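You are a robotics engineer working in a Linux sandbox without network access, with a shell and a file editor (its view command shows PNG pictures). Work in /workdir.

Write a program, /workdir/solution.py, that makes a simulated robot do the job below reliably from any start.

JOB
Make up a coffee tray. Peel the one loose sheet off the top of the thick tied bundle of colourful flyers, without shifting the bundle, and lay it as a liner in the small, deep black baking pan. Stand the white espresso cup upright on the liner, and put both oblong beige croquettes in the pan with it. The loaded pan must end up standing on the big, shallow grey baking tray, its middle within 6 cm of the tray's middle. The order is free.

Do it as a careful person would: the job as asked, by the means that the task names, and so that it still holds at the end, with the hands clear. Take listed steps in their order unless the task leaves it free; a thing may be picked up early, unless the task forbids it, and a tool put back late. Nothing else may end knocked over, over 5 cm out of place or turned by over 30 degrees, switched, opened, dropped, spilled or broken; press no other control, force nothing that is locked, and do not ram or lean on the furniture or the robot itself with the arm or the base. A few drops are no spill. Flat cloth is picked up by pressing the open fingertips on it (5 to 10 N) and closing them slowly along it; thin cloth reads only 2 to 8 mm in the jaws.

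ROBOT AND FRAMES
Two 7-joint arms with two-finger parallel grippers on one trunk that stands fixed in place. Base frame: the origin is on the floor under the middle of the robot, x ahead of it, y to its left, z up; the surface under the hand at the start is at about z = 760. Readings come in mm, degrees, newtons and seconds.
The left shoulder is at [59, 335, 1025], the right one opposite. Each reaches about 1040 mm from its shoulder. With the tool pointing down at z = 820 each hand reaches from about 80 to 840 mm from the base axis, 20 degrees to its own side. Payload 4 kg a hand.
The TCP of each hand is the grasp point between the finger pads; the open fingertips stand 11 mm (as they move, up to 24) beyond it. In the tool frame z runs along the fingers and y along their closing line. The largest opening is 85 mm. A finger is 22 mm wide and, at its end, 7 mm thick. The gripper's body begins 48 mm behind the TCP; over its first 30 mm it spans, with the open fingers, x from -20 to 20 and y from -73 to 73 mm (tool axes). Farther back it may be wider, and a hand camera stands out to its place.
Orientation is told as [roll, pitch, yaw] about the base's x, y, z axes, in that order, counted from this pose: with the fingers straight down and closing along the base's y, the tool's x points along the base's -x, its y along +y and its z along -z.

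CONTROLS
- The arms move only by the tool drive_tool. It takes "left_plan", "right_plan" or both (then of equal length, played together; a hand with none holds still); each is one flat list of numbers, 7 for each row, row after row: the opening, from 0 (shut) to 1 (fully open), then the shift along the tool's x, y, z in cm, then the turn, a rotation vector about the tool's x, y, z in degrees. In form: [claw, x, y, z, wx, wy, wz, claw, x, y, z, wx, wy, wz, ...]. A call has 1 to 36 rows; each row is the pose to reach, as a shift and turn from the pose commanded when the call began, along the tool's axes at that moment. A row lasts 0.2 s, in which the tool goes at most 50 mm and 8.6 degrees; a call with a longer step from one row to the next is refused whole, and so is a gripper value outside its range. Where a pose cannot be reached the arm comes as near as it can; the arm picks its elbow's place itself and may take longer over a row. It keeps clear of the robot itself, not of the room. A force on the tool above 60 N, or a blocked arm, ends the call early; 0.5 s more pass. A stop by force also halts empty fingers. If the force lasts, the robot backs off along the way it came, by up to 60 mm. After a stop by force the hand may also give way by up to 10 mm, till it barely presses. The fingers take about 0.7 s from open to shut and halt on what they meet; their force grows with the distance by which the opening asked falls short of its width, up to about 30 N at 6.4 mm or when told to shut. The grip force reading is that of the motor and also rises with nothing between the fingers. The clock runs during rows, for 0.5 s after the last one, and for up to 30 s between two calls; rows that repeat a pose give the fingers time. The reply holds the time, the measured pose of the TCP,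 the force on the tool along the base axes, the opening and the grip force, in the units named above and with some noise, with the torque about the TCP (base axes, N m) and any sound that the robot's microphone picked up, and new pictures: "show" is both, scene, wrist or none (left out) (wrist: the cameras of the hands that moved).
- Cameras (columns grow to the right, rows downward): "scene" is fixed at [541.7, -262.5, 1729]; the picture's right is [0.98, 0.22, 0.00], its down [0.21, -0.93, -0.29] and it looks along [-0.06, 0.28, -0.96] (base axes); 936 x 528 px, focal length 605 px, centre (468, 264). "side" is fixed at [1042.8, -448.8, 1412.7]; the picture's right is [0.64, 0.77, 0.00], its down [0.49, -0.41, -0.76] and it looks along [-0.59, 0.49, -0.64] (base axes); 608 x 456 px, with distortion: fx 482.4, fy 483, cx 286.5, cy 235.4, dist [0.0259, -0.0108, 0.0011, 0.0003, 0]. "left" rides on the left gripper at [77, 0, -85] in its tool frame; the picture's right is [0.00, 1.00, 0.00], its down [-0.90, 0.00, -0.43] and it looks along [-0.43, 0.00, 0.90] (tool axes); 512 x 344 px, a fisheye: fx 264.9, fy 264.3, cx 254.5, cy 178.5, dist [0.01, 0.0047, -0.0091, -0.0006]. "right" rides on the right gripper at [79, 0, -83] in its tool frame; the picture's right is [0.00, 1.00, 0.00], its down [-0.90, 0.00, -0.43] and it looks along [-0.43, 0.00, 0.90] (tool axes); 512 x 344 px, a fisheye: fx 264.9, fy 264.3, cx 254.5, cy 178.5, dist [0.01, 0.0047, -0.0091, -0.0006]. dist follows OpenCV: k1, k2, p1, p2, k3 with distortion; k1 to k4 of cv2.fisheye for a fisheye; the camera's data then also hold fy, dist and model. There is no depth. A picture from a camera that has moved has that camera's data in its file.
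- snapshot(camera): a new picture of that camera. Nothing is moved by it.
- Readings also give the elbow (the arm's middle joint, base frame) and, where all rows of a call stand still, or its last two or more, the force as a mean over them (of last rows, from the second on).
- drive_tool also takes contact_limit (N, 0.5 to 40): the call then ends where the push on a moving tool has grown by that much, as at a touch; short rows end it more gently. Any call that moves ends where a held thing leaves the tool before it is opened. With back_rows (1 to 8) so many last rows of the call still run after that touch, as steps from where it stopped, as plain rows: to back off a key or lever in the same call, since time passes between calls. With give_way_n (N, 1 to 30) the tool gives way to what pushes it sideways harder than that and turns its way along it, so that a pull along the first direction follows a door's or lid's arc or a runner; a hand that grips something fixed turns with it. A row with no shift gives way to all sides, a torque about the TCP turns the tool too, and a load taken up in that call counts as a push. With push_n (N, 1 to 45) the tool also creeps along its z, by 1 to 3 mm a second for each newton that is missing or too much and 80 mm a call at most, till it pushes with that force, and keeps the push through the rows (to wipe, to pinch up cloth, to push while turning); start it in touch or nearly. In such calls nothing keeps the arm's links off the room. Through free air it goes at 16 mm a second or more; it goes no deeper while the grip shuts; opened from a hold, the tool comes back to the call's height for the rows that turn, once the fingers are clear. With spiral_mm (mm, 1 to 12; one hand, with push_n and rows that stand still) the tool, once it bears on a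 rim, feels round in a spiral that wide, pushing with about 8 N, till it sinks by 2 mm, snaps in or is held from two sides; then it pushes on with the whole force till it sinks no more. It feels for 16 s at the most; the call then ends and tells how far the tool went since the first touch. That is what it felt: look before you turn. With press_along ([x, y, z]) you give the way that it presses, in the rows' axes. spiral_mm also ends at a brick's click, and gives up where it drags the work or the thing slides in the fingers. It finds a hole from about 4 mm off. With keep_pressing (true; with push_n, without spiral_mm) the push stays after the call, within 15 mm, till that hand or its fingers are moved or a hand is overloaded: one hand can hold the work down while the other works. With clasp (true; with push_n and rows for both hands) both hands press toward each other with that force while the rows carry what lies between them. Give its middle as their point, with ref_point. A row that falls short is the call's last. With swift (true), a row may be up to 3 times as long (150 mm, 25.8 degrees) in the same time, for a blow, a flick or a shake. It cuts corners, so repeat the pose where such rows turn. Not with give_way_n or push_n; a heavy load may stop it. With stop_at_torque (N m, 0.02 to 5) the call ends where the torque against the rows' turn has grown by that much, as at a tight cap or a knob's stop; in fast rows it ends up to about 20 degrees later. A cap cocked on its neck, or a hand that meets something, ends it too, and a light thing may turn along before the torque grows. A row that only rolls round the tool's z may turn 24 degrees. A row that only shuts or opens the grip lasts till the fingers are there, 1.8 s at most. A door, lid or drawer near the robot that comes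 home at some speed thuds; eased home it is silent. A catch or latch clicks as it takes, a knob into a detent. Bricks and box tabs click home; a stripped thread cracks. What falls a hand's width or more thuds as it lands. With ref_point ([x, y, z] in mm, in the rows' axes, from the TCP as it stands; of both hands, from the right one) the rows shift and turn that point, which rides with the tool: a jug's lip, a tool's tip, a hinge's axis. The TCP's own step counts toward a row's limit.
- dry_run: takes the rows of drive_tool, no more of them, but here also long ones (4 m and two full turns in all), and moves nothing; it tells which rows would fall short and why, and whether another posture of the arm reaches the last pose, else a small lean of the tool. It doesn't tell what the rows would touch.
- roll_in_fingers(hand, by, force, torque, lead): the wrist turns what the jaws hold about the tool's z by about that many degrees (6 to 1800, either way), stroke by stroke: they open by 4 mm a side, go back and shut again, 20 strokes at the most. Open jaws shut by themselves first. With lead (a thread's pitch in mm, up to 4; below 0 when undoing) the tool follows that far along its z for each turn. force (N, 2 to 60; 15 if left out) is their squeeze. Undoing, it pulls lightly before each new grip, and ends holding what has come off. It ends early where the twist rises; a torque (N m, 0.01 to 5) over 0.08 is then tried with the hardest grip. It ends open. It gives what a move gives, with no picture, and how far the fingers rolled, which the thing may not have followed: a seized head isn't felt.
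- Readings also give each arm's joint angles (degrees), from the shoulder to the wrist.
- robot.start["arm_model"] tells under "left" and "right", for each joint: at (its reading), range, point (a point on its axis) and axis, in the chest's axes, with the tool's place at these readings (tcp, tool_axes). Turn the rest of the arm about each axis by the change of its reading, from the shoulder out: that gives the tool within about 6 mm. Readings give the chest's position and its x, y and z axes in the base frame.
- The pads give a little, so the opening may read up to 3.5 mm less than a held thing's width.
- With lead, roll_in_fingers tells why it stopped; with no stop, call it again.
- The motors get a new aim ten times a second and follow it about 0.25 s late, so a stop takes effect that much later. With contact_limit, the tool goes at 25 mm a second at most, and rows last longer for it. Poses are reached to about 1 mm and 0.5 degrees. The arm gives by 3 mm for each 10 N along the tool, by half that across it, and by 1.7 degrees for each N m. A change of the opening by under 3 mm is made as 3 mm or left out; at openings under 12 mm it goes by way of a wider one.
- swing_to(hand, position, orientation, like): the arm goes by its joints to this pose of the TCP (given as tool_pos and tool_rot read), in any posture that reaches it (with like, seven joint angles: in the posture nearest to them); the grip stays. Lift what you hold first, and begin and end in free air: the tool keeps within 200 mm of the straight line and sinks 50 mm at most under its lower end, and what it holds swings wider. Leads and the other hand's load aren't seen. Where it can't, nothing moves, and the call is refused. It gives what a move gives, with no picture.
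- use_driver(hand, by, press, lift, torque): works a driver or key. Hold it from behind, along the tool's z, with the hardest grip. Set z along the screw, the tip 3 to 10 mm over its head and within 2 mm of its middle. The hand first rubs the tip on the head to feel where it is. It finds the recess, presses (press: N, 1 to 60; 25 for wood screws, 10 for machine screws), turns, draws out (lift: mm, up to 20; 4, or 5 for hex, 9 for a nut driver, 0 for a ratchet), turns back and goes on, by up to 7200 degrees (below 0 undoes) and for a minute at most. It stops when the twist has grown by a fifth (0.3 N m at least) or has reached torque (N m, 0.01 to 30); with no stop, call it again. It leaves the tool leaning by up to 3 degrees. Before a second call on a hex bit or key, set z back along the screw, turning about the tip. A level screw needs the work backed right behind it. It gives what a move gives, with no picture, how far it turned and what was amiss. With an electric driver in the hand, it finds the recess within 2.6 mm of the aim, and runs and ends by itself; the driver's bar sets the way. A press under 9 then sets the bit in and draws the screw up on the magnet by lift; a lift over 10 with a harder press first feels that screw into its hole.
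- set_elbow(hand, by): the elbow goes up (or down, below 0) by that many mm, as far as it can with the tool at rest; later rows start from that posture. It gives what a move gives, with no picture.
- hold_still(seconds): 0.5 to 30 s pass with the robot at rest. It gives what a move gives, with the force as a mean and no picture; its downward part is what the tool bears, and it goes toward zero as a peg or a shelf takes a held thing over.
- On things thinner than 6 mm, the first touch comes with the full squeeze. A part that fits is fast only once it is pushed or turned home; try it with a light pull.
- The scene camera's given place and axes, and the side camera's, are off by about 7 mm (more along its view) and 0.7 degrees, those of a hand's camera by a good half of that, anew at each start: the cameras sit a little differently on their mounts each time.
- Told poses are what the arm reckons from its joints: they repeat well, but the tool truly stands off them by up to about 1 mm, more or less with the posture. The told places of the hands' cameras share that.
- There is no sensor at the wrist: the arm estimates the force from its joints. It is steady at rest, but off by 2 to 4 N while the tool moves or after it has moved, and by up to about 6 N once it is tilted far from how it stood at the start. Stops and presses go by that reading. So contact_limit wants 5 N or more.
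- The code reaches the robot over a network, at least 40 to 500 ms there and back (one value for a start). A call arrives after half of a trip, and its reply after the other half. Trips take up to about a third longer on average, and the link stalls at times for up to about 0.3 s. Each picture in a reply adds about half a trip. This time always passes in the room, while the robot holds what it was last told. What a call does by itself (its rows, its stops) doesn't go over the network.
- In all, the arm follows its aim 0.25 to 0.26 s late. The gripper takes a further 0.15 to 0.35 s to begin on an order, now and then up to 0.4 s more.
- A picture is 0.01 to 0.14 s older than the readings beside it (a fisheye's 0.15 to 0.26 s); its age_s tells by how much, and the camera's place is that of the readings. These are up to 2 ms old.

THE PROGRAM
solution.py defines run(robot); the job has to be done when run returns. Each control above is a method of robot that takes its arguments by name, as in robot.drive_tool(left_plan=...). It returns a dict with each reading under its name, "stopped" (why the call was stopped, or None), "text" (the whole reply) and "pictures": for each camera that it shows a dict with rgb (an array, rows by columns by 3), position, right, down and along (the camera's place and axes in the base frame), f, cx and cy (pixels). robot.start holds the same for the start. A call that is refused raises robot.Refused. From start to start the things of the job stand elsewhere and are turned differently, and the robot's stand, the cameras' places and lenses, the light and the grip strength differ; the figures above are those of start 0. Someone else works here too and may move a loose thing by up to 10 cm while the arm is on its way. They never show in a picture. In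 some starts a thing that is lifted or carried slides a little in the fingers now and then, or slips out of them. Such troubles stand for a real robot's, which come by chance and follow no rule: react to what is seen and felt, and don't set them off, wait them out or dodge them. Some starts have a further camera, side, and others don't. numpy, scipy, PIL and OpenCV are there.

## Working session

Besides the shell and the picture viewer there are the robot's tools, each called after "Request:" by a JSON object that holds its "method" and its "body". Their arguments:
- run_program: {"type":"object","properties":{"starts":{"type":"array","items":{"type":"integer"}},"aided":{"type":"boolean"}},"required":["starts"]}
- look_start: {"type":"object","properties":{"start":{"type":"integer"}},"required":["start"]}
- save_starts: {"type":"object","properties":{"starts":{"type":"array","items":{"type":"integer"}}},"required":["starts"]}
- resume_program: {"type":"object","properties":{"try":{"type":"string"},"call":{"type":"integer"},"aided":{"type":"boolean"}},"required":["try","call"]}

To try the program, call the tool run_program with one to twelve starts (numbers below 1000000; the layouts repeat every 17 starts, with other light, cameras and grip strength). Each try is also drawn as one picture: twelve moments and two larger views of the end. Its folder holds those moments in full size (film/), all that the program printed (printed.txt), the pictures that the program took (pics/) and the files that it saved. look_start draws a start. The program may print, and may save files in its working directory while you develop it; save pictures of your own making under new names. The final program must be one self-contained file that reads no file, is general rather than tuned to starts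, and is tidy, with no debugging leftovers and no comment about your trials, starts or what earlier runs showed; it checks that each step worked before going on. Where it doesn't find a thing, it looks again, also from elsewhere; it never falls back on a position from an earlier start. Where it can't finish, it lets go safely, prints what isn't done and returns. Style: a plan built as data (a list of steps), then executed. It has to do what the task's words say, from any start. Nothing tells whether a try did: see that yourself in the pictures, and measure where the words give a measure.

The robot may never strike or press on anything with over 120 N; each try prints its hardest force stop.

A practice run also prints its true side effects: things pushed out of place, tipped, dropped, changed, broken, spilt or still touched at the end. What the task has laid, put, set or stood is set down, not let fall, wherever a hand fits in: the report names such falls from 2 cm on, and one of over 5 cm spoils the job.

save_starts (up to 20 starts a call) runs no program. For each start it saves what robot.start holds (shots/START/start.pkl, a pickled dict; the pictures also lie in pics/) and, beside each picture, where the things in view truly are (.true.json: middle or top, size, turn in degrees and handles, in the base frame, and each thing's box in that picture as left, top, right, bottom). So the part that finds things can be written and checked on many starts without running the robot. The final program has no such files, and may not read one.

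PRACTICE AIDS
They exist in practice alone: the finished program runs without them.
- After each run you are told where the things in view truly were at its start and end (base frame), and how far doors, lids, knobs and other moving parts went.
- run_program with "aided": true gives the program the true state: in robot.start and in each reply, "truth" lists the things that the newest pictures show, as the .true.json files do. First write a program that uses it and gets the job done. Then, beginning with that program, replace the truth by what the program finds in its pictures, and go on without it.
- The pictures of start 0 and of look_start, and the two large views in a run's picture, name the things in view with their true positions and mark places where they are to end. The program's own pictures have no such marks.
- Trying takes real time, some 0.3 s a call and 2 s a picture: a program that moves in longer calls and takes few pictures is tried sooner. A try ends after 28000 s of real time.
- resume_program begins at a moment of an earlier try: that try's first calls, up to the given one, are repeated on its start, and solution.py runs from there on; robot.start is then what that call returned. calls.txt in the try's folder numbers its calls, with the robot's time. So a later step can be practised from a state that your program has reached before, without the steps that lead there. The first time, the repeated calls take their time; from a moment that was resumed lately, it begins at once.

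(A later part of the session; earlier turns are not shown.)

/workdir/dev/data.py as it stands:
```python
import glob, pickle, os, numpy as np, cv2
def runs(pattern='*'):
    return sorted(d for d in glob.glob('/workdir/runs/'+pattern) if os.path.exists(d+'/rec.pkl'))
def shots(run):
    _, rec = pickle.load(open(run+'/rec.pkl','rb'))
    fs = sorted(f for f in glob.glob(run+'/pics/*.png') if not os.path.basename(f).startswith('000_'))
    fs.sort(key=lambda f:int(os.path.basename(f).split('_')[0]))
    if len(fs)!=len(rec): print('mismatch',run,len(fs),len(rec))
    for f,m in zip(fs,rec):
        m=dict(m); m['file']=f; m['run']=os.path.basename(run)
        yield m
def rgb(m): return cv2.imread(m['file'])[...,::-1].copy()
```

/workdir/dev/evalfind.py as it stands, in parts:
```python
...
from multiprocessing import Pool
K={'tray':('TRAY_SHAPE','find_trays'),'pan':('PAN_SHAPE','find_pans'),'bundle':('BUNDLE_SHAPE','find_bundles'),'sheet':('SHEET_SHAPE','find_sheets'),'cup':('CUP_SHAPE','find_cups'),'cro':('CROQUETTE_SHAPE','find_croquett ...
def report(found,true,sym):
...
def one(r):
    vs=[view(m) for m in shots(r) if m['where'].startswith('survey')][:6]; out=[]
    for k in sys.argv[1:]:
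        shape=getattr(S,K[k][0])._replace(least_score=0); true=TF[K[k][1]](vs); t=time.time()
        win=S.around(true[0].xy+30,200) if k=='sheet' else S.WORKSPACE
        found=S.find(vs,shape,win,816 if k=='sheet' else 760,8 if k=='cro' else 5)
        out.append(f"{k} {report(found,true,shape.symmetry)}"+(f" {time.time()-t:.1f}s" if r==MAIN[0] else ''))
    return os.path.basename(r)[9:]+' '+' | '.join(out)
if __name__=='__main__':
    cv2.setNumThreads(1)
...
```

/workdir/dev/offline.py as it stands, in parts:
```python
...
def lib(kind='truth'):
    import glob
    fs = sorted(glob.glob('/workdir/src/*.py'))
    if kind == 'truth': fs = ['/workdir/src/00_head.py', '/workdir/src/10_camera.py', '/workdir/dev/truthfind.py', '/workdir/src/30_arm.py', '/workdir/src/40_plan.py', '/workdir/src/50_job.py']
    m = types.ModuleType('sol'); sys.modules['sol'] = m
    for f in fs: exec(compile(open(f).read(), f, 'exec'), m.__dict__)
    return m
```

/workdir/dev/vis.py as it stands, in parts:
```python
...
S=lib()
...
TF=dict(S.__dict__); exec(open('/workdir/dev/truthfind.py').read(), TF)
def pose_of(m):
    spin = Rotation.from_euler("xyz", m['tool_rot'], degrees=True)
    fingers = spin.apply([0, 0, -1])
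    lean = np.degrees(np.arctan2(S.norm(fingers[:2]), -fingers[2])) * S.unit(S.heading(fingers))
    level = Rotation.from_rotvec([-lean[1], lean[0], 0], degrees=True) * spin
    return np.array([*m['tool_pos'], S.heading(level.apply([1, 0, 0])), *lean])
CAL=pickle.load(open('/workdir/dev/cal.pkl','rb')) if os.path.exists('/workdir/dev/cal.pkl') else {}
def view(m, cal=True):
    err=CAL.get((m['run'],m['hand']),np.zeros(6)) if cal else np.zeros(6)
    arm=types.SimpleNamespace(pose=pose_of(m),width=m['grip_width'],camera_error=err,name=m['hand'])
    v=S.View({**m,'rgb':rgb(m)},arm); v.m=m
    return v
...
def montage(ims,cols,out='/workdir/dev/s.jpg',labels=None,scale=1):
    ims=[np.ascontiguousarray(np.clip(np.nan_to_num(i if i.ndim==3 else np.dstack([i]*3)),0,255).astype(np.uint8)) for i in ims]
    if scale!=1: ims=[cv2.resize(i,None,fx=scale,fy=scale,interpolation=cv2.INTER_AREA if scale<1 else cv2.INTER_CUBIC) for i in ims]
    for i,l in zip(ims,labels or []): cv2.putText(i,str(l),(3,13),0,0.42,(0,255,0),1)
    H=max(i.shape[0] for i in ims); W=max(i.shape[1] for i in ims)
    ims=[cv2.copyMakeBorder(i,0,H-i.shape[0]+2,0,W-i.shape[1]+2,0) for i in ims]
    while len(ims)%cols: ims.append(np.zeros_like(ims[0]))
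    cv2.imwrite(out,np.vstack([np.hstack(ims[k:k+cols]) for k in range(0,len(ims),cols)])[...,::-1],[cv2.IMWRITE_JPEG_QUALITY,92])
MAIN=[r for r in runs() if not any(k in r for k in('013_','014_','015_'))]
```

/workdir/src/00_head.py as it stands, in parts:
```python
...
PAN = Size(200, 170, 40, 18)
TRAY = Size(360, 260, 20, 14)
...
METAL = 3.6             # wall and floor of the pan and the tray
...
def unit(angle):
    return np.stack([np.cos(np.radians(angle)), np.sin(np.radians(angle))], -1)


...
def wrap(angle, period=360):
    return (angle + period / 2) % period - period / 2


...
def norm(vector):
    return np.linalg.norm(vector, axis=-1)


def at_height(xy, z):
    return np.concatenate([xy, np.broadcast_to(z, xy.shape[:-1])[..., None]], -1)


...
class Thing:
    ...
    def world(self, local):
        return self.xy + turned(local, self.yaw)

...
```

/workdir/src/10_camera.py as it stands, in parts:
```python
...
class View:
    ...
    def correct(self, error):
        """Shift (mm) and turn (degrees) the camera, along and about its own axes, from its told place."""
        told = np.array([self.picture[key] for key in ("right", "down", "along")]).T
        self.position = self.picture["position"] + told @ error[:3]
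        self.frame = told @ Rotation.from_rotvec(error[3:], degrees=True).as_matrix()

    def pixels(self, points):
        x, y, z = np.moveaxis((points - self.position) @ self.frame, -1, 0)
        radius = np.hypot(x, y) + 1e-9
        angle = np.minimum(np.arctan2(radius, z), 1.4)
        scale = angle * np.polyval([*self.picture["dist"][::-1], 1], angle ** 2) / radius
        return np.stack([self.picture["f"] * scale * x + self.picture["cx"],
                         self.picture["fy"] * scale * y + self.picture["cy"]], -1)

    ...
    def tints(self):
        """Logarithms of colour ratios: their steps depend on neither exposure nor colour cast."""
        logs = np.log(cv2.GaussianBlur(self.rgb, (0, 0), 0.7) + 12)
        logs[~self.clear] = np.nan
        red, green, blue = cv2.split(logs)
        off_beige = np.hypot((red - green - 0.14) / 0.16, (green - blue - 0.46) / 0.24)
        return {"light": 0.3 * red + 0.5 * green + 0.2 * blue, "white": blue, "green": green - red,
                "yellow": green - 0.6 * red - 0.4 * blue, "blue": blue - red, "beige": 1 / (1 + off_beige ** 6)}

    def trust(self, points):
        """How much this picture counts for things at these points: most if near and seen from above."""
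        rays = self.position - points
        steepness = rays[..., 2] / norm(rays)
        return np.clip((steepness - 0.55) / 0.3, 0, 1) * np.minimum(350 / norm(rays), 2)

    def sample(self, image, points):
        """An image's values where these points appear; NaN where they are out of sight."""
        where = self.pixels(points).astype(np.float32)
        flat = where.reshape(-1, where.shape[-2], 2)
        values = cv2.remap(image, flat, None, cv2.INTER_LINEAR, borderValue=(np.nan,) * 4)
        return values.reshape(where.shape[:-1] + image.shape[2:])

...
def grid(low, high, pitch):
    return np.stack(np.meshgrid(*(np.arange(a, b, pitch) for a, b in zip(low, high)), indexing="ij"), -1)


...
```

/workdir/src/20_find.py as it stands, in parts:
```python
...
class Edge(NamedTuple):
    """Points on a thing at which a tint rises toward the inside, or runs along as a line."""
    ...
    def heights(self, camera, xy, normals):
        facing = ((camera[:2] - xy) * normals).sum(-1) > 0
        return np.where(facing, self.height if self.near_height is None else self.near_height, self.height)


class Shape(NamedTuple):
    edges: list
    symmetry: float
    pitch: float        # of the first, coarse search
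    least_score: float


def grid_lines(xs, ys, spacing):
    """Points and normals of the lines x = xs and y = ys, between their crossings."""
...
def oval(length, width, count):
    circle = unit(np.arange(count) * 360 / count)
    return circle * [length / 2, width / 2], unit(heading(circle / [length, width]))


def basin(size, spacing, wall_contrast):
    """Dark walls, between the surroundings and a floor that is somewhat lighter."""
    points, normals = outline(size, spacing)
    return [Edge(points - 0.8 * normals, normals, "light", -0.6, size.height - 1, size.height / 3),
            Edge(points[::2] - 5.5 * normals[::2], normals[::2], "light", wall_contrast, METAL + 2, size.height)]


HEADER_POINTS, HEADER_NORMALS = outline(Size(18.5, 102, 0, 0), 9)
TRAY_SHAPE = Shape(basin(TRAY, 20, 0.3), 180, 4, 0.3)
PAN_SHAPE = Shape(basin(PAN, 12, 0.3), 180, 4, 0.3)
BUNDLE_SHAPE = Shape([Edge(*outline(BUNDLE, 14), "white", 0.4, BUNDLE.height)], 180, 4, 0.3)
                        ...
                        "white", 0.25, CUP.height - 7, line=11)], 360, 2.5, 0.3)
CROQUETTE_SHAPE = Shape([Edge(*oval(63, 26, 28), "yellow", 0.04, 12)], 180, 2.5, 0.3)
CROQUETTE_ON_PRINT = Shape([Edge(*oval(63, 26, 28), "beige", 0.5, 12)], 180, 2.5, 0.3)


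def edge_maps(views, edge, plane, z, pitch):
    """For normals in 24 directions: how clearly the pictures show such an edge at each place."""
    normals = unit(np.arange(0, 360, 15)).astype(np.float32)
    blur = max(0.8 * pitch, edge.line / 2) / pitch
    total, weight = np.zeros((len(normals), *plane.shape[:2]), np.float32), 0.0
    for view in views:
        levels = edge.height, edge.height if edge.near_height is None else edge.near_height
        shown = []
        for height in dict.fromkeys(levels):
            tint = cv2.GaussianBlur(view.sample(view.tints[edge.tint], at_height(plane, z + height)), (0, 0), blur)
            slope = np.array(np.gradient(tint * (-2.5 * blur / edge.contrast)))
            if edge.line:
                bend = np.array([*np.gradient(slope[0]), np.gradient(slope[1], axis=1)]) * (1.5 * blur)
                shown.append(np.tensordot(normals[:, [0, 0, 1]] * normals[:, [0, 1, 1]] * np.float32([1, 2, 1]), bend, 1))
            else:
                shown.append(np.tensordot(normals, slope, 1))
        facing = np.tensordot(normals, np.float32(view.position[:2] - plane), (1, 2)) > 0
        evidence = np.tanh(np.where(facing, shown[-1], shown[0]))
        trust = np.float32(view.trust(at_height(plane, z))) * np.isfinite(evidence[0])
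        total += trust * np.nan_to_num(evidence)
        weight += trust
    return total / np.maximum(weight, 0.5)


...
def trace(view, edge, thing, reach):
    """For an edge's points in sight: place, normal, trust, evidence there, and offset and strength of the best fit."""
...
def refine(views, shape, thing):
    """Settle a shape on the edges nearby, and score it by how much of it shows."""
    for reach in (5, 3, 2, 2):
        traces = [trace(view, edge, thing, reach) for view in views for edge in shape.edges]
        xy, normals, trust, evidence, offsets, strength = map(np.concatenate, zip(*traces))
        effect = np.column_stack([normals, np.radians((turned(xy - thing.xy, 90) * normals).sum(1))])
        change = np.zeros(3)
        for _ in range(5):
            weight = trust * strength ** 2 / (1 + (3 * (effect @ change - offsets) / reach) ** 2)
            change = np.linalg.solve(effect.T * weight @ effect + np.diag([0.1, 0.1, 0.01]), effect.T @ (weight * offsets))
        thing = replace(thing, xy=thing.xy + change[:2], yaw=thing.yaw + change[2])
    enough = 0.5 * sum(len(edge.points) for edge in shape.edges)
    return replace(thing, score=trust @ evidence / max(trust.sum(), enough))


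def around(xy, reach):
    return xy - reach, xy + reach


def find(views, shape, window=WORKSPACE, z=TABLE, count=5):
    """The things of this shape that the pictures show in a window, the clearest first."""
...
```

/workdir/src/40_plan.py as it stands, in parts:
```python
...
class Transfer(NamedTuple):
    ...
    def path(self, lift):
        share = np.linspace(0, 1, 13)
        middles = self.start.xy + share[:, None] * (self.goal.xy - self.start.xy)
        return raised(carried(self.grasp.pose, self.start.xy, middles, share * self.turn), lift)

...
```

View /workdir/dev/s.jpg

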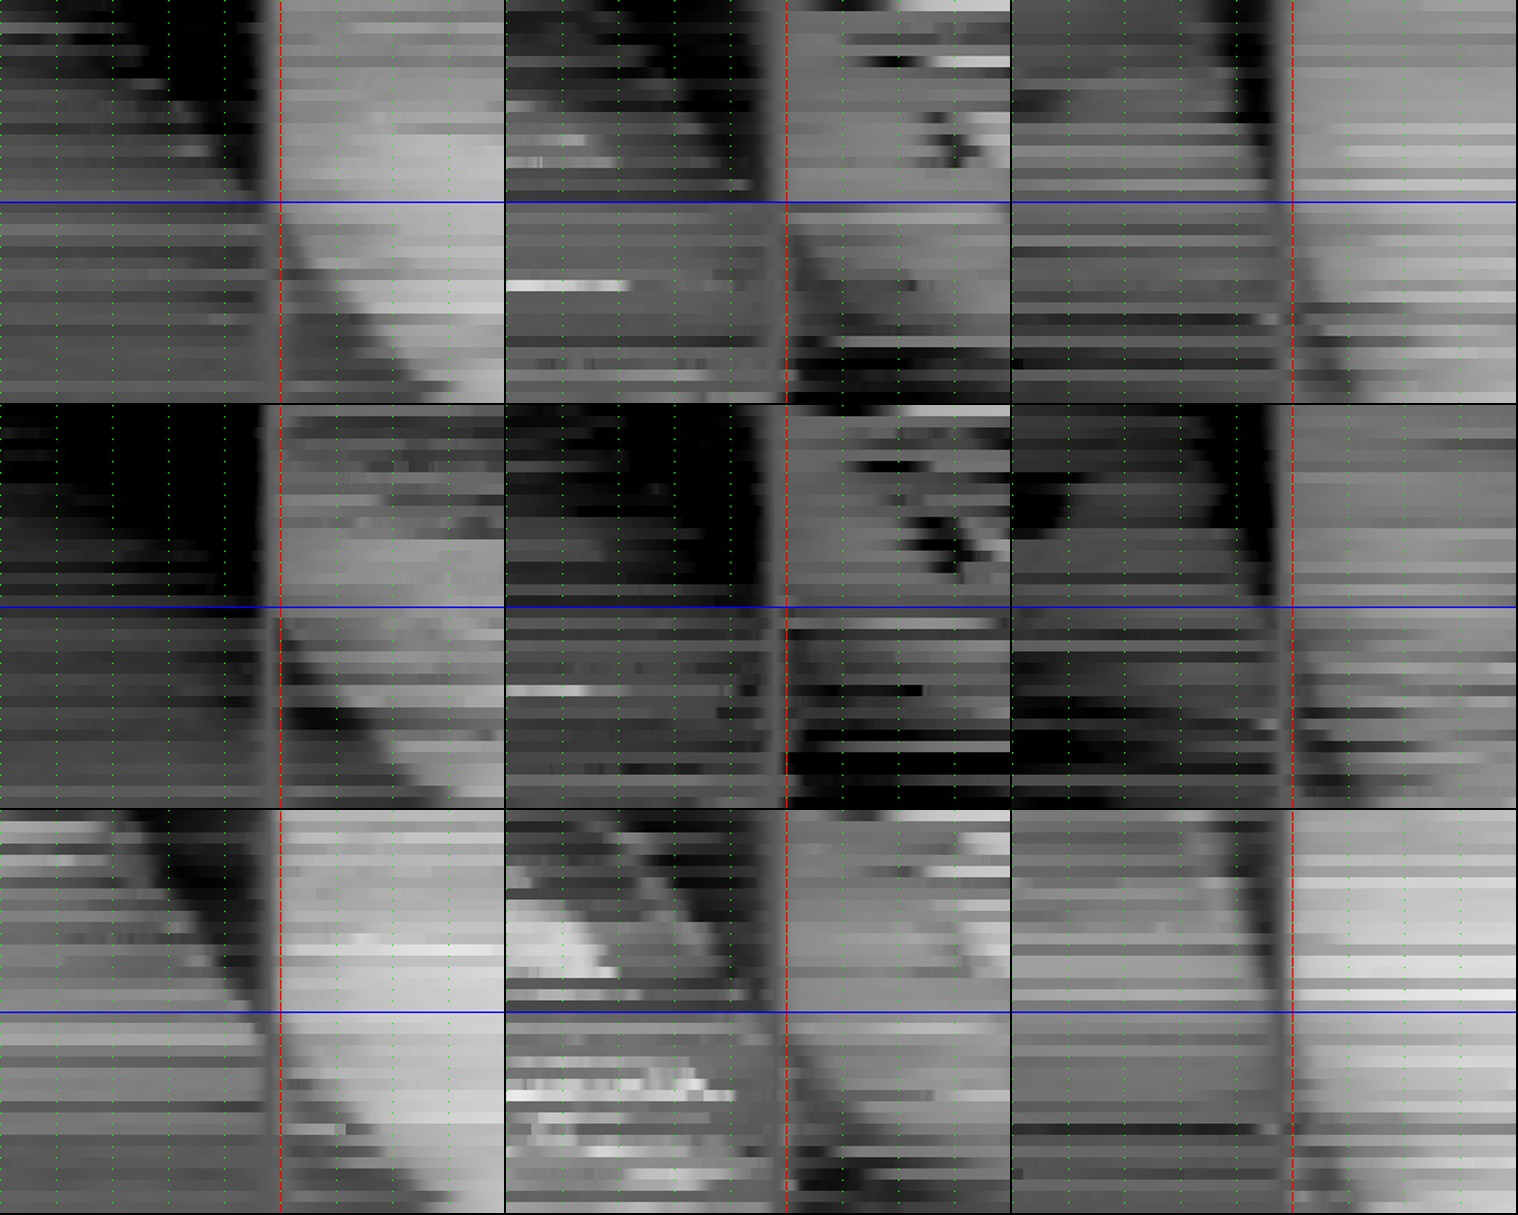

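```bash
cd /workdir && python3 - <<'E'
p='/workdir/src/20_find.py'; s=open(p).read()
s=s.replace('''Edge(points - 0.8 * normals, normals, "light", -0.6, size.height - 1, size.height / 3),
            Edge(points[::2] - 5.5 * normals[::2], normals[::2], "light", wall_contrast, METAL + 2, size.height)]''','''Edge(points - 2 * normals, normals, "light", -0.4, size.height, 5),
            Edge(points[::2] - 4.5 * normals[::2], normals[::2], "light", wall_contrast, 9, size.height)]''')
s=s.replace("basin(TRAY, 20, 0.3)","basin(TRAY, 20, 0.15)").replace("basin(PAN, 12, 0.3)","basin(PAN, 12, 0.15)")
open(p,'w').write(s)
E
export OMP_NUM_THREADS=1 OPENBLAS_NUM_THREADS=1; python3 dev/evalfind.py tray pan
cat > /tmp/t.py <<'E'
import sys; sys.path.insert(0,'dev')
from vis import *
import warnings; warnings.simplefilter('ignore')
import matplotlib; matplotlib.use('Agg'); import matplotlib.pyplot as plt
fig,ax=plt.subplots(1,2,figsize=(18,9))
G=S.grid([-1,-1],[1.01,1.01],.25).reshape(-1,2); G=G[S.norm(G)<=1]
for r in MAIN:
    for m in list(shots(r))[::2]:
        if 'move/look' in m['where'] or 'lay_liner/look' in m['where']: continue
        v=view(m); R,Gr,B=cv2.split(np.log(cv2.GaussianBlur(v.rgb,(0,0),.7)+12)); y=v.tints['yellow']; y=y-np.nanmedian(y); im=np.dstack([Gr-B,y,R-Gr]).astype(np.float32)
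        def put(P,c):
            if v.trust(P).mean()<.3: return
            s=v.sample(im,P)[::4]; ax[0].plot(s[:,0],s[:,1],'.',c=c,ms=3); ax[1].plot(s[:,0],s[:,2],'.',c=c,ms=3)
        for c in TF['find_croquettes']([v]):
            put(S.at_height(c.world(G*[24,8]),c.z+12),'r' if c.z<762 else 'm')
            if c.z<762: put(S.at_height(c.world(S.unit(np.arange(0,360,30.))*[48,28]),c.z+12),'k')
        for t in m['truth']:
            if t['name']=='table rag': put(S.at_height(t['centre'][:2]+G*45,764.),'g')
ax[0].set_xlim(0,1); ax[0].set_ylim(-.1,.3); ax[1].set_xlim(0,1); ax[1].set_ylim(-.05,.35); ax[0].grid(); ax[1].grid()
plt.tight_layout(); plt.savefig('dev/s.jpg',dpi=80)
E
python3 /tmp/t.py
```

```text
1 tray 0.71 e0.8/0 (x0.41@789,50) 1.5s | pan 0.56 e0.7/0 (x0.26@799,5) 0.8s
0 tray 0.65 e1.2/0 (x0.34@723,134) | pan 0.58 e1.4/0 (x0.29@444,331)
2 tray 0.54 e2.3/-0 (x0.38@764,48) | pan 0.63 e2.3/-0 (x0.34@327,82)
3 tray 0.64 e1.6/-0 (x0.40@716,-1) | pan 0.55 e0.2/-0 (x0.27@675,-480)
5 tray 0.60 e1.7/0 (x0.39@842,51) | pan 0.49 e1.0/0 (x0.36@338,356)
7 tray 0.58 e1.3/-0 (x0.36@791,50) | pan 0.66 e1.0/-0 (x0.26@798,6)
8 tray 0.56 e2.0/-0 (x0.35@715,50) | pan 0.57 e2.4/0 (x0.27@797,3)
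10 tray 0.70 e0.2/-0 (x0.41@717,-1) | pan 0.50 e1.8/0 (x0.26@813,-30)
11 tray 0.64 e0.9/0 (x0.39@758,50) | pan 0.58 e1.2/-0 (x0.26@799,6)
12 tray 0.78 e1.1/0 (x0.41@737,-0) | pan 0.54 e1.2/-0 (x0.30@609,-44)
13 tray 0.72 e0.9/-0 (x0.39@736,48) | pan 0.55 e0.4/-0 (x0.18@631,-422)
14 tray 0.78 e0.8/0 (x0.41@742,-0) | pan 0.58 e1.3/-0 (x0.31@609,-43)
15 tray 0.71 e1.2/0 (x0.39@714,100) | pan 0.67 e0.4/1 (x0.31@516,410)
16 tray 0.77 e0.8/0 (x0.37@706,6) | pan 0.61 e2.0/0 (x0.29@735,-41)
4 tray 0.64 e1.0/-0 (x0.41@765,-1) | pan 0.62 e0.3/-0 (x0.38@331,238)
6 tray 0.56 e1.4/-0 (x0.38@764,49) | pan 0.64 e1.0/-0 (x0.28@533,269)
9 tray 0.77 e0.9/0 (x0.41@705,62) | pan 0.60 e1.1/0 (x0.32@460,422)Traceback (most recent call last):
  File "/tmp/t.py", line 4, in <module>
    import matplotlib; matplotlib.use('Agg'); import matplotlib.pyplot as plt
    ^^^^^^^^^^^^^^^^^
ModuleNotFoundError: No module named 'matplotlib'
```

```bash
cd /workdir && cat > /tmp/t.py <<'E'
import sys; sys.path.insert(0,'dev')
from vis import *
import warnings; warnings.simplefilter('ignore')
D={k:[] for k in ('cro','cro_pan','wood','rag')}
G=S.grid([-1,-1],[1.01,1.01],.25).reshape(-1,2); G=G[S.norm(G)<=1]
for r in MAIN:
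    for m in list(shots(r)):
        if 'move/look' in m['where'] or 'lay_liner/look' in m['where']: continue
        v=view(m); R,Gr,B=cv2.split(np.log(cv2.GaussianBlur(v.rgb,(0,0),.7)+12)); y=v.tints['yellow']; y=y-np.nanmedian(y); im=np.dstack([Gr-B,y,R-Gr]).astype(np.float32)
        def put(P,c):
            if v.trust(P).mean()>.3: D[c].append(v.sample(im,P))
        for c in TF['find_croquettes']([v]):
            put(S.at_height(c.world(G*[24,8]),c.z+12),'cro' if c.z<762 else 'cro_pan')
            if c.z<762: put(S.at_height(c.world(S.unit(np.arange(0,360,30.))*[48,28]),c.z+12),'wood')
        for t in m['truth']:
            if t['name']=='table rag': put(S.at_height(t['centre'][:2]+G*45,764.),'rag')
np.set_printoptions(precision=3,suppress=True)
for k,d in D.items():
    print(k,len(d)); print(np.nanpercentile([np.nanmedian(x,0) if k!='rag' else np.nanpercentile(x,70,0) for x in d],[0,3,20,50,80,97,100],axis=0).T)
E
python3 /tmp/t.py
```

```text
cro 503
[[-0.043  0.1    0.386  0.423  0.465  0.512  0.587]
 [ 0.053  0.061  0.071  0.079  0.095  0.125  0.146]
 [ 0.     0.019  0.077  0.13   0.166  0.212  0.252]]
cro_pan 74
[[0.186 0.315 0.388 0.425 0.459 0.496 0.5  ]
 [0.061 0.062 0.067 0.074 0.08  0.101 0.108]
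 [0.003 0.043 0.106 0.138 0.176 0.191 0.198]]
wood 504
[[ 0.032  0.233  0.298  0.326  0.35   0.372  0.398]
 [-0.013  0.001  0.007  0.015  0.021  0.03   0.06 ]
 [ 0.061  0.115  0.149  0.176  0.192  0.219  0.238]]
rag 67
[[0.211 0.39  0.462 0.58  0.634 0.694 0.721]
 [0.069 0.08  0.099 0.128 0.154 0.185 0.189]
 [0.087 0.111 0.135 0.158 0.181 0.197 0.217]]
```

```bash
cd /workdir && python3 - <<'E'
p='/workdir/src/20_find.py'; s=open(p).read()
s=s.replace('''    least_score: float

''','''    least_score: float
    plainness: Callable = lambda views, thing: 1.0

''')
s=s.replace('''HEADER_POINTS, HEADER_NORMALS =''','''def croquette_plainness(tint, contrast):
    """A measure of how evenly an oval has a tint that its surroundings lack, unlike any pattern."""
    inner = np.vstack([oval(50, 16, 16)[0], oval(28, 5, 8)[0]])
    outer = np.vstack([oval(82, 44, 24)[0], oval(100, 62, 24)[0]])

    def measure(views, thing):
        total = weight = 0.0
        for view in views:
            inside, outside = (view.sample(view.tints[tint], at_height(thing.world(points), thing.z + 12))
                               for points in (inner, outer))
            if min(np.isfinite(inside).mean(), np.isfinite(outside).mean()) > 0.4:
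                trust = view.trust(np.array([*thing.xy, thing.z]))
                total += trust * np.clip((np.nanpercentile(inside, 15) - np.nanpercentile(outside, 75)) / contrast, 0, 1)
                weight += trust
        return total / max(weight, 0.1)
    return measure


HEADER_POINTS, HEADER_NORMALS =''')
s=s.replace('''"yellow", 0.04, 12)], 180, 2.5, 0.3)''','''"yellow", 0.04, 12)], 180, 2.5, 0.3, croquette_plainness("yellow", 0.04))''')
s=s.replace('''"beige", 0.5, 12)], 180, 2.5, 0.3)''','''"beige", 0.5, 12)], 180, 2.5, 0.3, croquette_plainness("beige", 0.5))''')
s=s.replace("score=trust @ evidence / max(trust.sum(), enough))","score=trust @ evidence / max(trust.sum(), enough) * shape.plainness(views, thing))")
open(p,'w').write(s)
E
sed -i "s/8 if k=='cro' else 5/40 if k=='cro' else 5/" dev/evalfind.py
export OMP_NUM_THREADS=1 OPENBLAS_NUM_THREADS=1; python3 dev/evalfind.py cro
```

```text
1 cro 0.65 e0.4/-2 0.68 e1.0/1 (x0.51@837,-355) 1.7s
0 cro 0.65 e1.6/-2 0.70 e1.4/0 (x0.55@966,-468)
2 cro 0.65 e2.1/-0 0.73 e3.0/-0 (x0.54@527,473)
3 cro 0.70 e3.5/-1 0.69 e2.0/0 (x0.58@765,-487)
5 cro 0.64 e2.0/-0 0.63 e4.9/-6 (x0.56@889,-347)
7 cro 0.62 e1.4/-2 0.67 e0.9/1 (x0.52@389,485)
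8 cro 0.66 e2.0/-1 0.62 e3.0/-2 (x0.54@767,-438)
10 cro 0.64 e1.1/1 0.61 e1.2/-2 (x0.60@827,-396)
11 cro 0.69 e1.3/-1 0.62 e1.1/-1 (x0.51@966,-416)
12 cro 0.63 e1.8/-1 0.63 e2.1/1 (x0.62@915,-468)
13 cro 0.55 e2.2/-1 0.58 e2.0/-2 (x0.72@914,-419)
14 cro 0.57 e1.9/-1 0.56 e1.4/-1 (x0.68@916,-467)
15 cro 0.63 e1.2/-2 0.55 e1.1/-5 (x0.60@720,-390)
16 cro 0.76 e2.1/-1 0.61 e1.4/-2 (x0.60@769,-488)
4 cro 0.69 e2.5/1 0.61 e2.3/-1 (x0.58@879,-400)
6 cro 0.69 e1.9/-1 0.70 e1.0/-2 (x0.51@816,-440)
9 cro 0.85 e1.9/-0 0.73 e1.4/-2 (x0.64@770,-441)
```

```bash
cd /workdir && python3 - <<'E'
p='/workdir/src/10_camera.py'; s=open(p).read()
old=s[s.index("        off_beige = "):s.index("    def trust(")]
new='''        yellow = green - 0.6 * red - 0.4 * blue
        beige = (np.interp(yellow - np.nanmedian(yellow), (0.015, 0.065, 0.15, 0.2), (0, 1, 1, 0))
                 * np.interp(green - blue, (0.1, 0.25, 0.58, 0.7), (0, 1, 1, 0))
                 * np.interp(red - green, (-0.05, 0.0), (0, 1)))
        return {"light": 0.3 * red + 0.5 * green + 0.2 * blue, "white": blue, "green": green - red,
                "blue": blue - red, "beige": np.float32(beige)}

'''
s=s.replace(old,new); open(p,'w').write(s)
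p='/workdir/src/20_find.py'; s=open(p).read()
old=s[s.index("def croquette_plainness"):s.index("HEADER_POINTS, HEADER_NORMALS =")]
new='''def plain_beige(views, thing):
    """How evenly an oval is beige while its surroundings are not, unlike any pattern or round thing."""
    inner = np.vstack([oval(52, 17, 16)[0], oval(28, 5, 8)[0]])
    outer = np.vstack([oval(80, 42, 24)[0], oval(96, 58, 16)[0]])
    total = weight = 0.0
    for view in views:
        inside, outside = (view.sample(view.tints["beige"], at_height(thing.world(points), thing.z + 12))
                           for points in (inner, outer))
        if min(np.isfinite(inside).mean(), np.isfinite(outside).mean()) > 0.4:
            trust = view.trust(np.array([*thing.xy, thing.z]))
            total += trust * max(np.nanmean(inside) - 1.5 * np.nanmean(outside), 0)
            weight += trust
    return total / max(weight, 0.1)


'''
s=s.replace(old,new)
old=s[s.index("CROQUETTE_SHAPE ="):s.index("\n\ndef edge_maps")]
s=s.replace(old,'''CROQUETTE_SHAPE = Shape([Edge(*oval(63, 26, 28), "beige", 0.4, 12)], 180, 2.5, 0.3, plain_beige)\n''')
open(p,'w').write(s)
E
sed -i "s/40 if k=='cro' else 5/20 if k=='cro' else 5/" dev/evalfind.py
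export OMP_NUM_THREADS=1 OPENBLAS_NUM_THREADS=1; python3 dev/evalfind.py cro
```

```text
1 cro 0.70 e1.1/-1 0.69 e2.2/-1 (x0.23@851,-357) 1.1s
0 cro 0.68 e1.2/-1 0.77 e1.8/1 (x0.29@854,-404)
2 cro 0.67 e2.9/-1 0.77 e4.8/-0 (x0.19@898,-359)
3 cro 0.67 e3.5/-2 0.56 e3.5/-1 (x0.25@846,-410)
5 cro 0.69 e2.5/0 0.58 e5.2/-6 (x0.14@954,-460)
7 cro 0.67 e0.9/-2 0.68 e1.4/-2 (x0.24@990,349)
8 cro 0.64 e2.3/-3 0.60 e3.2/-0 (x0.28@835,-365)
10 cro 0.72 e1.1/1 0.65 e1.4/-2 (x0.40@853,-403)
11 cro 0.67 e0.7/1 0.58 e1.3/0 (x0.23@961,411)
12 cro 0.73 e1.8/-1 0.70 e2.3/0 (x0.29@942,311)
13 cro 0.67 e2.3/-2 0.70 e1.9/-3 (x0.33@944,361)
14 cro 0.67 e1.7/-1 0.68 e1.2/-0 (x0.30@941,306)
15 cro 0.73 e1.0/-1 0.59 e0.2/-5 (x0.38@943,413)
16 cro 0.84 e1.9/-1 0.71 e1.6/-0 (x0.30@855,-405)
4 cro 0.60 e3.3/-0 0.55 e3.2/-0 (x0.21@902,-412)
6 cro 0.68 e1.8/-1 0.52 e1.1/2 (x0.17@888,-371)
9 cro 0.66 e0.5/-3 0.68 e2.5/-6 (x0.21@992,351)
```

```bash
cd /workdir && cat > dev/evalnear.py <<'E'
import sys,time; sys.path.insert(0,'/workdir/dev')
from vis import *
from evalfind import K
from multiprocessing import Pool
import warnings; warnings.simplefilter('ignore')
def groups(r):
    sh=list(shots(r)); k=0
    while k<len(sh):
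        m=sh[k]; w=m['where']; k+=1
        if w.startswith('survey'): continue
        if 'inspect' in w:
            g=[m]
            if k<len(sh) and 'inspect' in sh[k]['where']: g.append(sh[k]); k+=1
            yield 'inspect%d'%len(g),g,['tray','pan','cup','cro','sheet']
        elif 'move/look' in w and m['grip_width']<60: yield 'hold_'+w[:7],[m],['tray'] if 'put_pan' in w else ['pan']+(['cup'] if 'croq' in w else [])
        elif w=='lay_liner/look' and m['grip_width']<60: yield 'hold_sheet%d'%(m['position'][2]>1000),[m],['pan']
        elif w.startswith('lay_liner'): yield 'slide',[m],['sheet','bundle']
        else: yield 'low' if m['grip_width']<80 else 'hover',[m],[{'put_pan':'pan','stand_c':'cup','put_cro':'cro'}[w[:7]]]
def one(r):
    out=[]; rng=np.random.default_rng(0)
    for name,g,kinds in groups(r):
        vs=[view(m) for m in g]; pan=TF['find_pans'](vs)
        for k in kinds:
            if sys.argv[1:] and k not in sys.argv[1:]: continue
            shape=getattr(S,K[k][0])._replace(least_score=0); true=TF[K[k][1]](vs)
            for t in true:
                if name.startswith('insp') and k in('cup','cro','sheet') and (not pan or pan[0].outside(t.xy,S.PAN)>0): continue
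                if name in('hover','low') and k=='cro' and S.norm(t.xy-g[0]['tool_pos'][:2])>45: continue
                if k=='sheet' and name!='slide': t=S.replace(t,z=768)
                found=S.find(vs,shape,S.around(t.xy+rng.uniform(-20,20,2),125),t.z,8 if k=='cro' else 5)
                c=[f for f in found if S.norm(f.xy-t.xy)<20]; o=[f for f in found if all(S.norm(f.xy-u.xy)>=20 for u in true)]
                out.append((name,k,c[0].score if c else 0,S.norm(c[0].xy-t.xy) if c else 99,abs(S.wrap(c[0].yaw-t.yaw,shape.symmetry)) if c else 99,o[0].score if o else 0,g[0]['run']+'/'+os.path.basename(g[0]['file'])[:3]))
    return out
if __name__=='__main__':
    cv2.setNumThreads(1)
    with Pool(2) as p: R=sum(p.map(one,MAIN,1),[])
    pickle.dump(R,open('/tmp/near.pkl','wb'))
    for key in sorted({r[:2] for r in R},key=lambda k:k[::-1]):
        rr=[r for r in R if r[:2]==key]; A=np.array([r[2:6] for r in rr],float)
        bad=[f"{r[6]} s{r[2]:.2f} e{r[3]:.0f}/{r[4]:.0f} x{r[5]:.2f}" for r in rr if r[2]<r[5]+.05 or r[3]>5 or r[4]>10]
        print(*key[::-1],len(rr),'score',np.percentile(A[:,0],[0,10,50]).round(2),'err',np.percentile(A[:,1],[50,90,100]).round(1),'yaw',np.percentile(A[:,2],[90,100]).round(),'false',np.percentile(A[:,3],[50,100]).round(2),len(bad),bad[:3])
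E
export OMP_NUM_THREADS=1 OPENBLAS_NUM_THREADS=1; time python3 dev/evalnear.py
```

```text
bundle slide 30 score [0.   0.   0.37] err [ 9.6 99.  99. ] yaw [99. 99.] false [0.27 0.34] 30 ['008_start1/057 s0.43 e10/1 x0.27', '008_start1/067 s0.41 e10/1 x0.32', '011_start0/057 s0.39 e10/1 x0.26']
cro hover 31 score [0.68 0.81 0.89] err [1.7 3.5 4.6] yaw [2. 2.] false [0.02 0.3 ] 0 []
cro inspect1 27 score [0.38 0.49 0.62] err [ 2.4  4.2 10.5] yaw [ 5. 11.] false [0.08 0.15] 1 ['011_start6/154 s0.38 e11/11 x0.10']
cro inspect2 18 score [0.66 0.72 0.82] err [1.1 3.3 4.1] yaw [3. 4.] false [0.05 0.1 ] 0 []
cro low 12 score [0.54 0.61 0.83] err [1.7 2.5 4.1] yaw [2. 2.] false [0.09 0.27] 0 []
cup hold_put_cro 30 score [0.   0.83 0.95] err [ 2.   3.3 99. ] yaw [154. 178.] false [0.45 0.63] 17 ['008_start1/143 s0.88 e1/78 x0.48', '011_start0/142 s0.94 e0/41 x0.44', '011_start2/121 s0.88 e1/151 x0.44']
cup hover 15 score [0.88 0.89 0.95] err [0.7 1.9 2.7] yaw [1. 2.] false [0.35 0.51] 0 []
cup inspect1 27 score [0.92 0.93 0.96] err [1.2 2.3 2.5] yaw [28. 67.] false [0.5 0.6] 4 ['008_start1/110 s0.96 e0/28 x0.51', '008_start1/131 s0.96 e0/28 x0.46', '008_start1/152 s0.96 e0/28 x0.50']
cup inspect2 18 score [0.9  0.93 0.97] err [1.3 2.1 2.4] yaw [143. 171.] false [0.43 0.51] 3 ['016_start12/154 s0.91 e1/170 x0.50', '016_start12/180 s0.90 e1/171 x0.47', '016_start16/153 s0.94 e2/131 x0.48']
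cup low 6 score [0.79 0.81 0.89] err [0.8 1.2 1.2] yaw [142. 144.] false [0.49 0.52] 2 ['016_start11/146 s0.79 e0/139 x0.49', '016_start6/136 s0.82 e0/144 x0.41']
pan hold_put_cro 30 score [0.   0.3  0.57] err [ 3.8 27.7 99. ] yaw [91. 99.] false [0.55 0.69] 20 ['008_start1/143 s0.59 e3/0 x0.54', '011_start0/142 s0.53 e2/1 x0.49', '011_start2/140 s0.53 e4/0 x0.61']
pan hold_sheet0 2 score [0.49 0.5  0.54] err [10.7 17.9 19.7] yaw [80. 89.] false [0.67 0.69] 2 ['016_start12/092 s0.59 e2/2 x0.65', '016_start16/091 s0.49 e20/89 x0.69']
pan hold_sheet1 11 score [0.53 0.57 0.63] err [1.9 2.8 5.2] yaw [1. 1.] false [0.55 0.67] 3 ['011_start6/080 s0.57 e1/0 x0.55', '011_start8/081 s0.62 e5/1 x0.56', '016_start12/088 s0.67 e0/0 x0.67']
pan hold_stand_c 15 score [0.   0.   0.62] err [ 4.5 99.  99. ] yaw [99. 99.] false [0.59 0.72] 8 ['008_start1/101 s0.00 e99/99 x0.62', '011_start3/101 s0.68 e5/0 x0.65', '011_start4/135 s0.00 e99/99 x0.66']
pan hover 23 score [0.45 0.53 0.65] err [1.6 2.8 3.2] yaw [1. 1.] false [0.34 0.61] 0 []
pan inspect1 45 score [0.39 0.45 0.61] err [2.2 3.2 4.1] yaw [1. 1.] false [0.49 0.59] 7 ['011_start2/149 s0.56 e3/0 x0.51', '011_start7/089 s0.59 e2/0 x0.54', '011_start7/112 s0.57 e2/0 x0.52']
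pan inspect2 30 score [0.35 0.41 0.7 ] err [1.5 3.7 9.3] yaw [1. 1.] false [0.5  0.56] 5 ['016_start12/099 s0.53 e1/0 x0.49', '016_start16/098 s0.41 e9/1 x0.42', '016_start16/125 s0.35 e2/0 x0.38']
pan low 13 score [0.37 0.39 0.7 ] err [2.1 4.5 7.9] yaw [1. 2.] false [0.47 0.71] 6 ['016_start10/037 s0.48 e2/0 x0.47', '016_start11/037 s0.64 e8/2 x0.50', '016_start15/037 s0.59 e0/0 x0.55']
sheet inspect1 36 score [0.   0.19 0.46] err [ 3.8 52.1 99. ] yaw [50. 99.] false [0.29 0.39] 5 ['011_start5/152 s0.41 e5/0 x0.26', '011_start6/089 s0.00 e99/99 x0.19', '011_start6/111 s0.00 e99/99 x0.14']
sheet inspect2 8 score [0.44 0.44 0.48] err [2.8 3.6 4.8] yaw [1. 1.] false [0.33 0.45] 0 []
sheet slide 30 score [0.45 0.51 0.59] err [1.3 1.9 2.5] yaw [0. 0.] false [0.37 0.45] 0 []
tray hold_put_pan 19 score [0. 0. 0.] err [99. 99. 99.] yaw [99. 99.] false [0.55 0.63] 18 ['008_start1/042 s0.00 e99/99 x0.56', '011_start0/042 s0.46 e14/0 x0.48', '011_start3/042 s0.00 e99/99 x0.56']
tray inspect1 45 score [0.48 0.78 0.93] err [2.  2.9 3.5] yaw [0. 0.] false [0.66 0.69] 3 ['011_start8/090 s0.51 e3/0 x0.50', '011_start8/167 s0.48 e3/0 x0.52', '011_start8/187 s0.48 e3/0 x0.51']
tray inspect2 30 score [0.85 0.89 0.94] err [1.3 2.1 2.6] yaw [0. 0.] false [0.68 0.74] 0 []
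real	0m28.985s
user	0m53.340s
sys	0m1.644s
```

```bash
cd /workdir && cat > dev/showfit.py <<'E'
import sys; sys.path.insert(0,'/workdir/dev')
from vis import *
def get(tag):
    r,n=tag.split('/'); return view(next(m for m in shots('/workdir/runs/'+r) if os.path.basename(m['file']).startswith(n)))
def draw(v,shape,t,im=None):
    if im is None: im=np.ascontiguousarray(255*(v.rgb/255)**.55)
    for e in shape.edges:
        xy,n,tr,ev,off,st=S.trace(v,e,t,2)
        P=S.at_height(xy,t.z+e.heights(v.position,xy,n))
        for u,x in zip(v.pixels(P),ev): cv2.circle(im,tuple(np.round(u).astype(int)),1,(255*min(1,1-x),255*max(0,x),255*(x<-.2)),-1)
    return im
if __name__=='__main__':
    from evalfind import K
    k=sys.argv[1]; shape=getattr(S,K[k][0])._replace(least_score=0); ims=[];lab=[]
    for tag in sys.argv[2:]:
        v=get(tag); t=TF[K[k][1]]([v])[0]; r=S.refine([v],shape,t); ims.append(draw(v,shape,r)); lab.append(f'{tag} true {r.score:.2f} e{S.norm(r.xy-t.xy):.0f}')
        o=[f for f in S.find([v],shape,S.around(t.xy,125),t.z) if S.norm(f.xy-r.xy)>6][0]; ims.append(draw(v,shape,o)); lab.append(f'{o.score:.2f}')
    montage(ims,4,labels=lab,scale=.95)
E
python3 dev/showfit.py pan 016_start16/098 016_start16/125 016_start11/037 016_start10/037 008_start1/101 011_start2/140 016_start12/088 011_start4/135
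```

```text
Traceback (most recent call last):
  File "/workdir/dev/showfit.py", line 16, in <module>
    v=get(tag); t=TF[K[k][1]]([v])[0]; r=S.refine([v],shape,t); ims.append(draw(v,shape,r)); lab.append(f'{tag} true {r.score:.2f} e{S.norm(r.xy-t.xy):.0f}')
                                                                           ~~~~^^^^^^^^^^^
  File "/workdir/dev/showfit.py", line 10, in draw
    for u,x in zip(v.pixels(P),ev): cv2.circle(im,tuple(np.round(u).astype(int)),1,(255*min(1,1-x),255*max(0,x),255*(x<-.2)),-1)
                                    ~~~~~~~~~~^^^^^^^^^^^^^^^^^^^^^^^^^^^^^^^^^^^^^^^^^^^^^^^^^^^^^^^^^^^^^^^^^^^^^^^^^^^^^^^^^^
cv2.error: OpenCV(4.12.0) :-1: error: (-5:Bad argument) in function 'circle'
> Overload resolution failed:
>  - Scalar value for argument 'color' is not numeric
>  - Scalar value for argument 'color' is not numeric
```

View /workdir/dev/s.jpg

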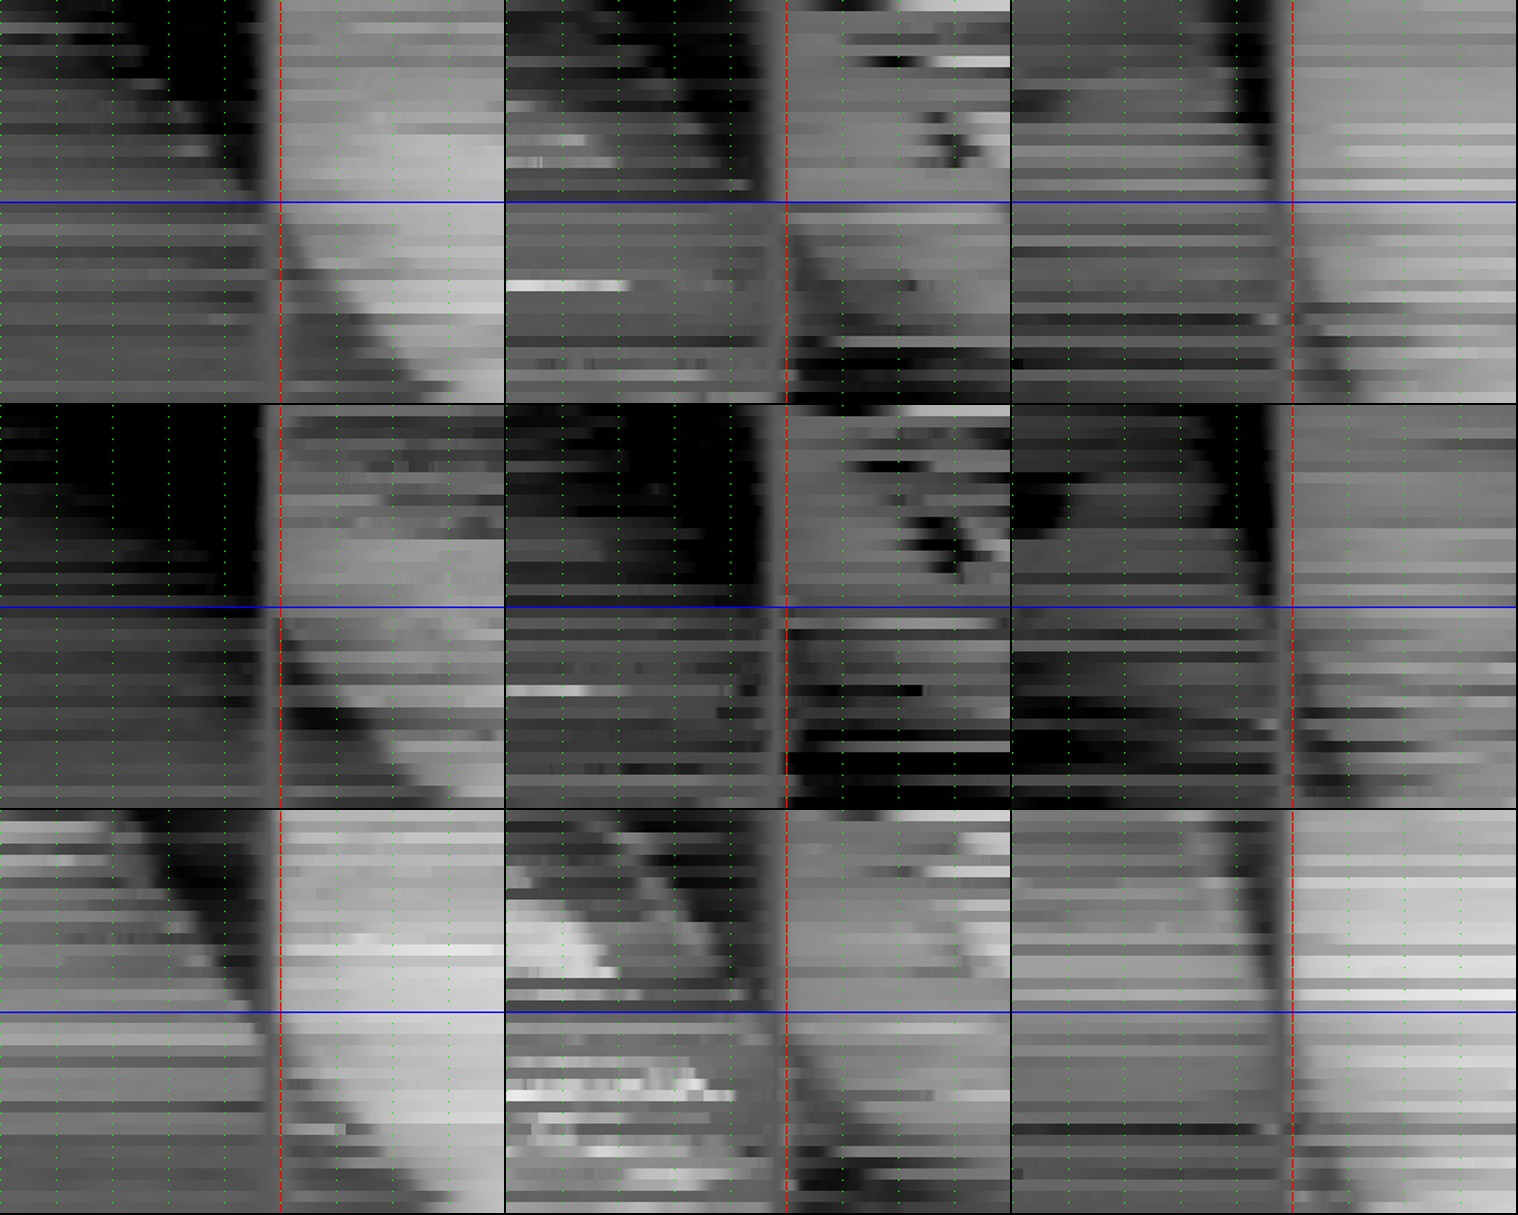

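```bash
cd /workdir && sed -i 's/for u,x in zip(v.pixels(P),ev):/for u,x in zip(v.pixels(P),ev.tolist()):/' dev/showfit.py && python3 dev/showfit.py pan 016_start16/098 016_start16/125 016_start11/037 016_start10/037 008_start1/101 011_start2/140 016_start12/088 011_start4/135 && echo ok
```

```text
ok
```

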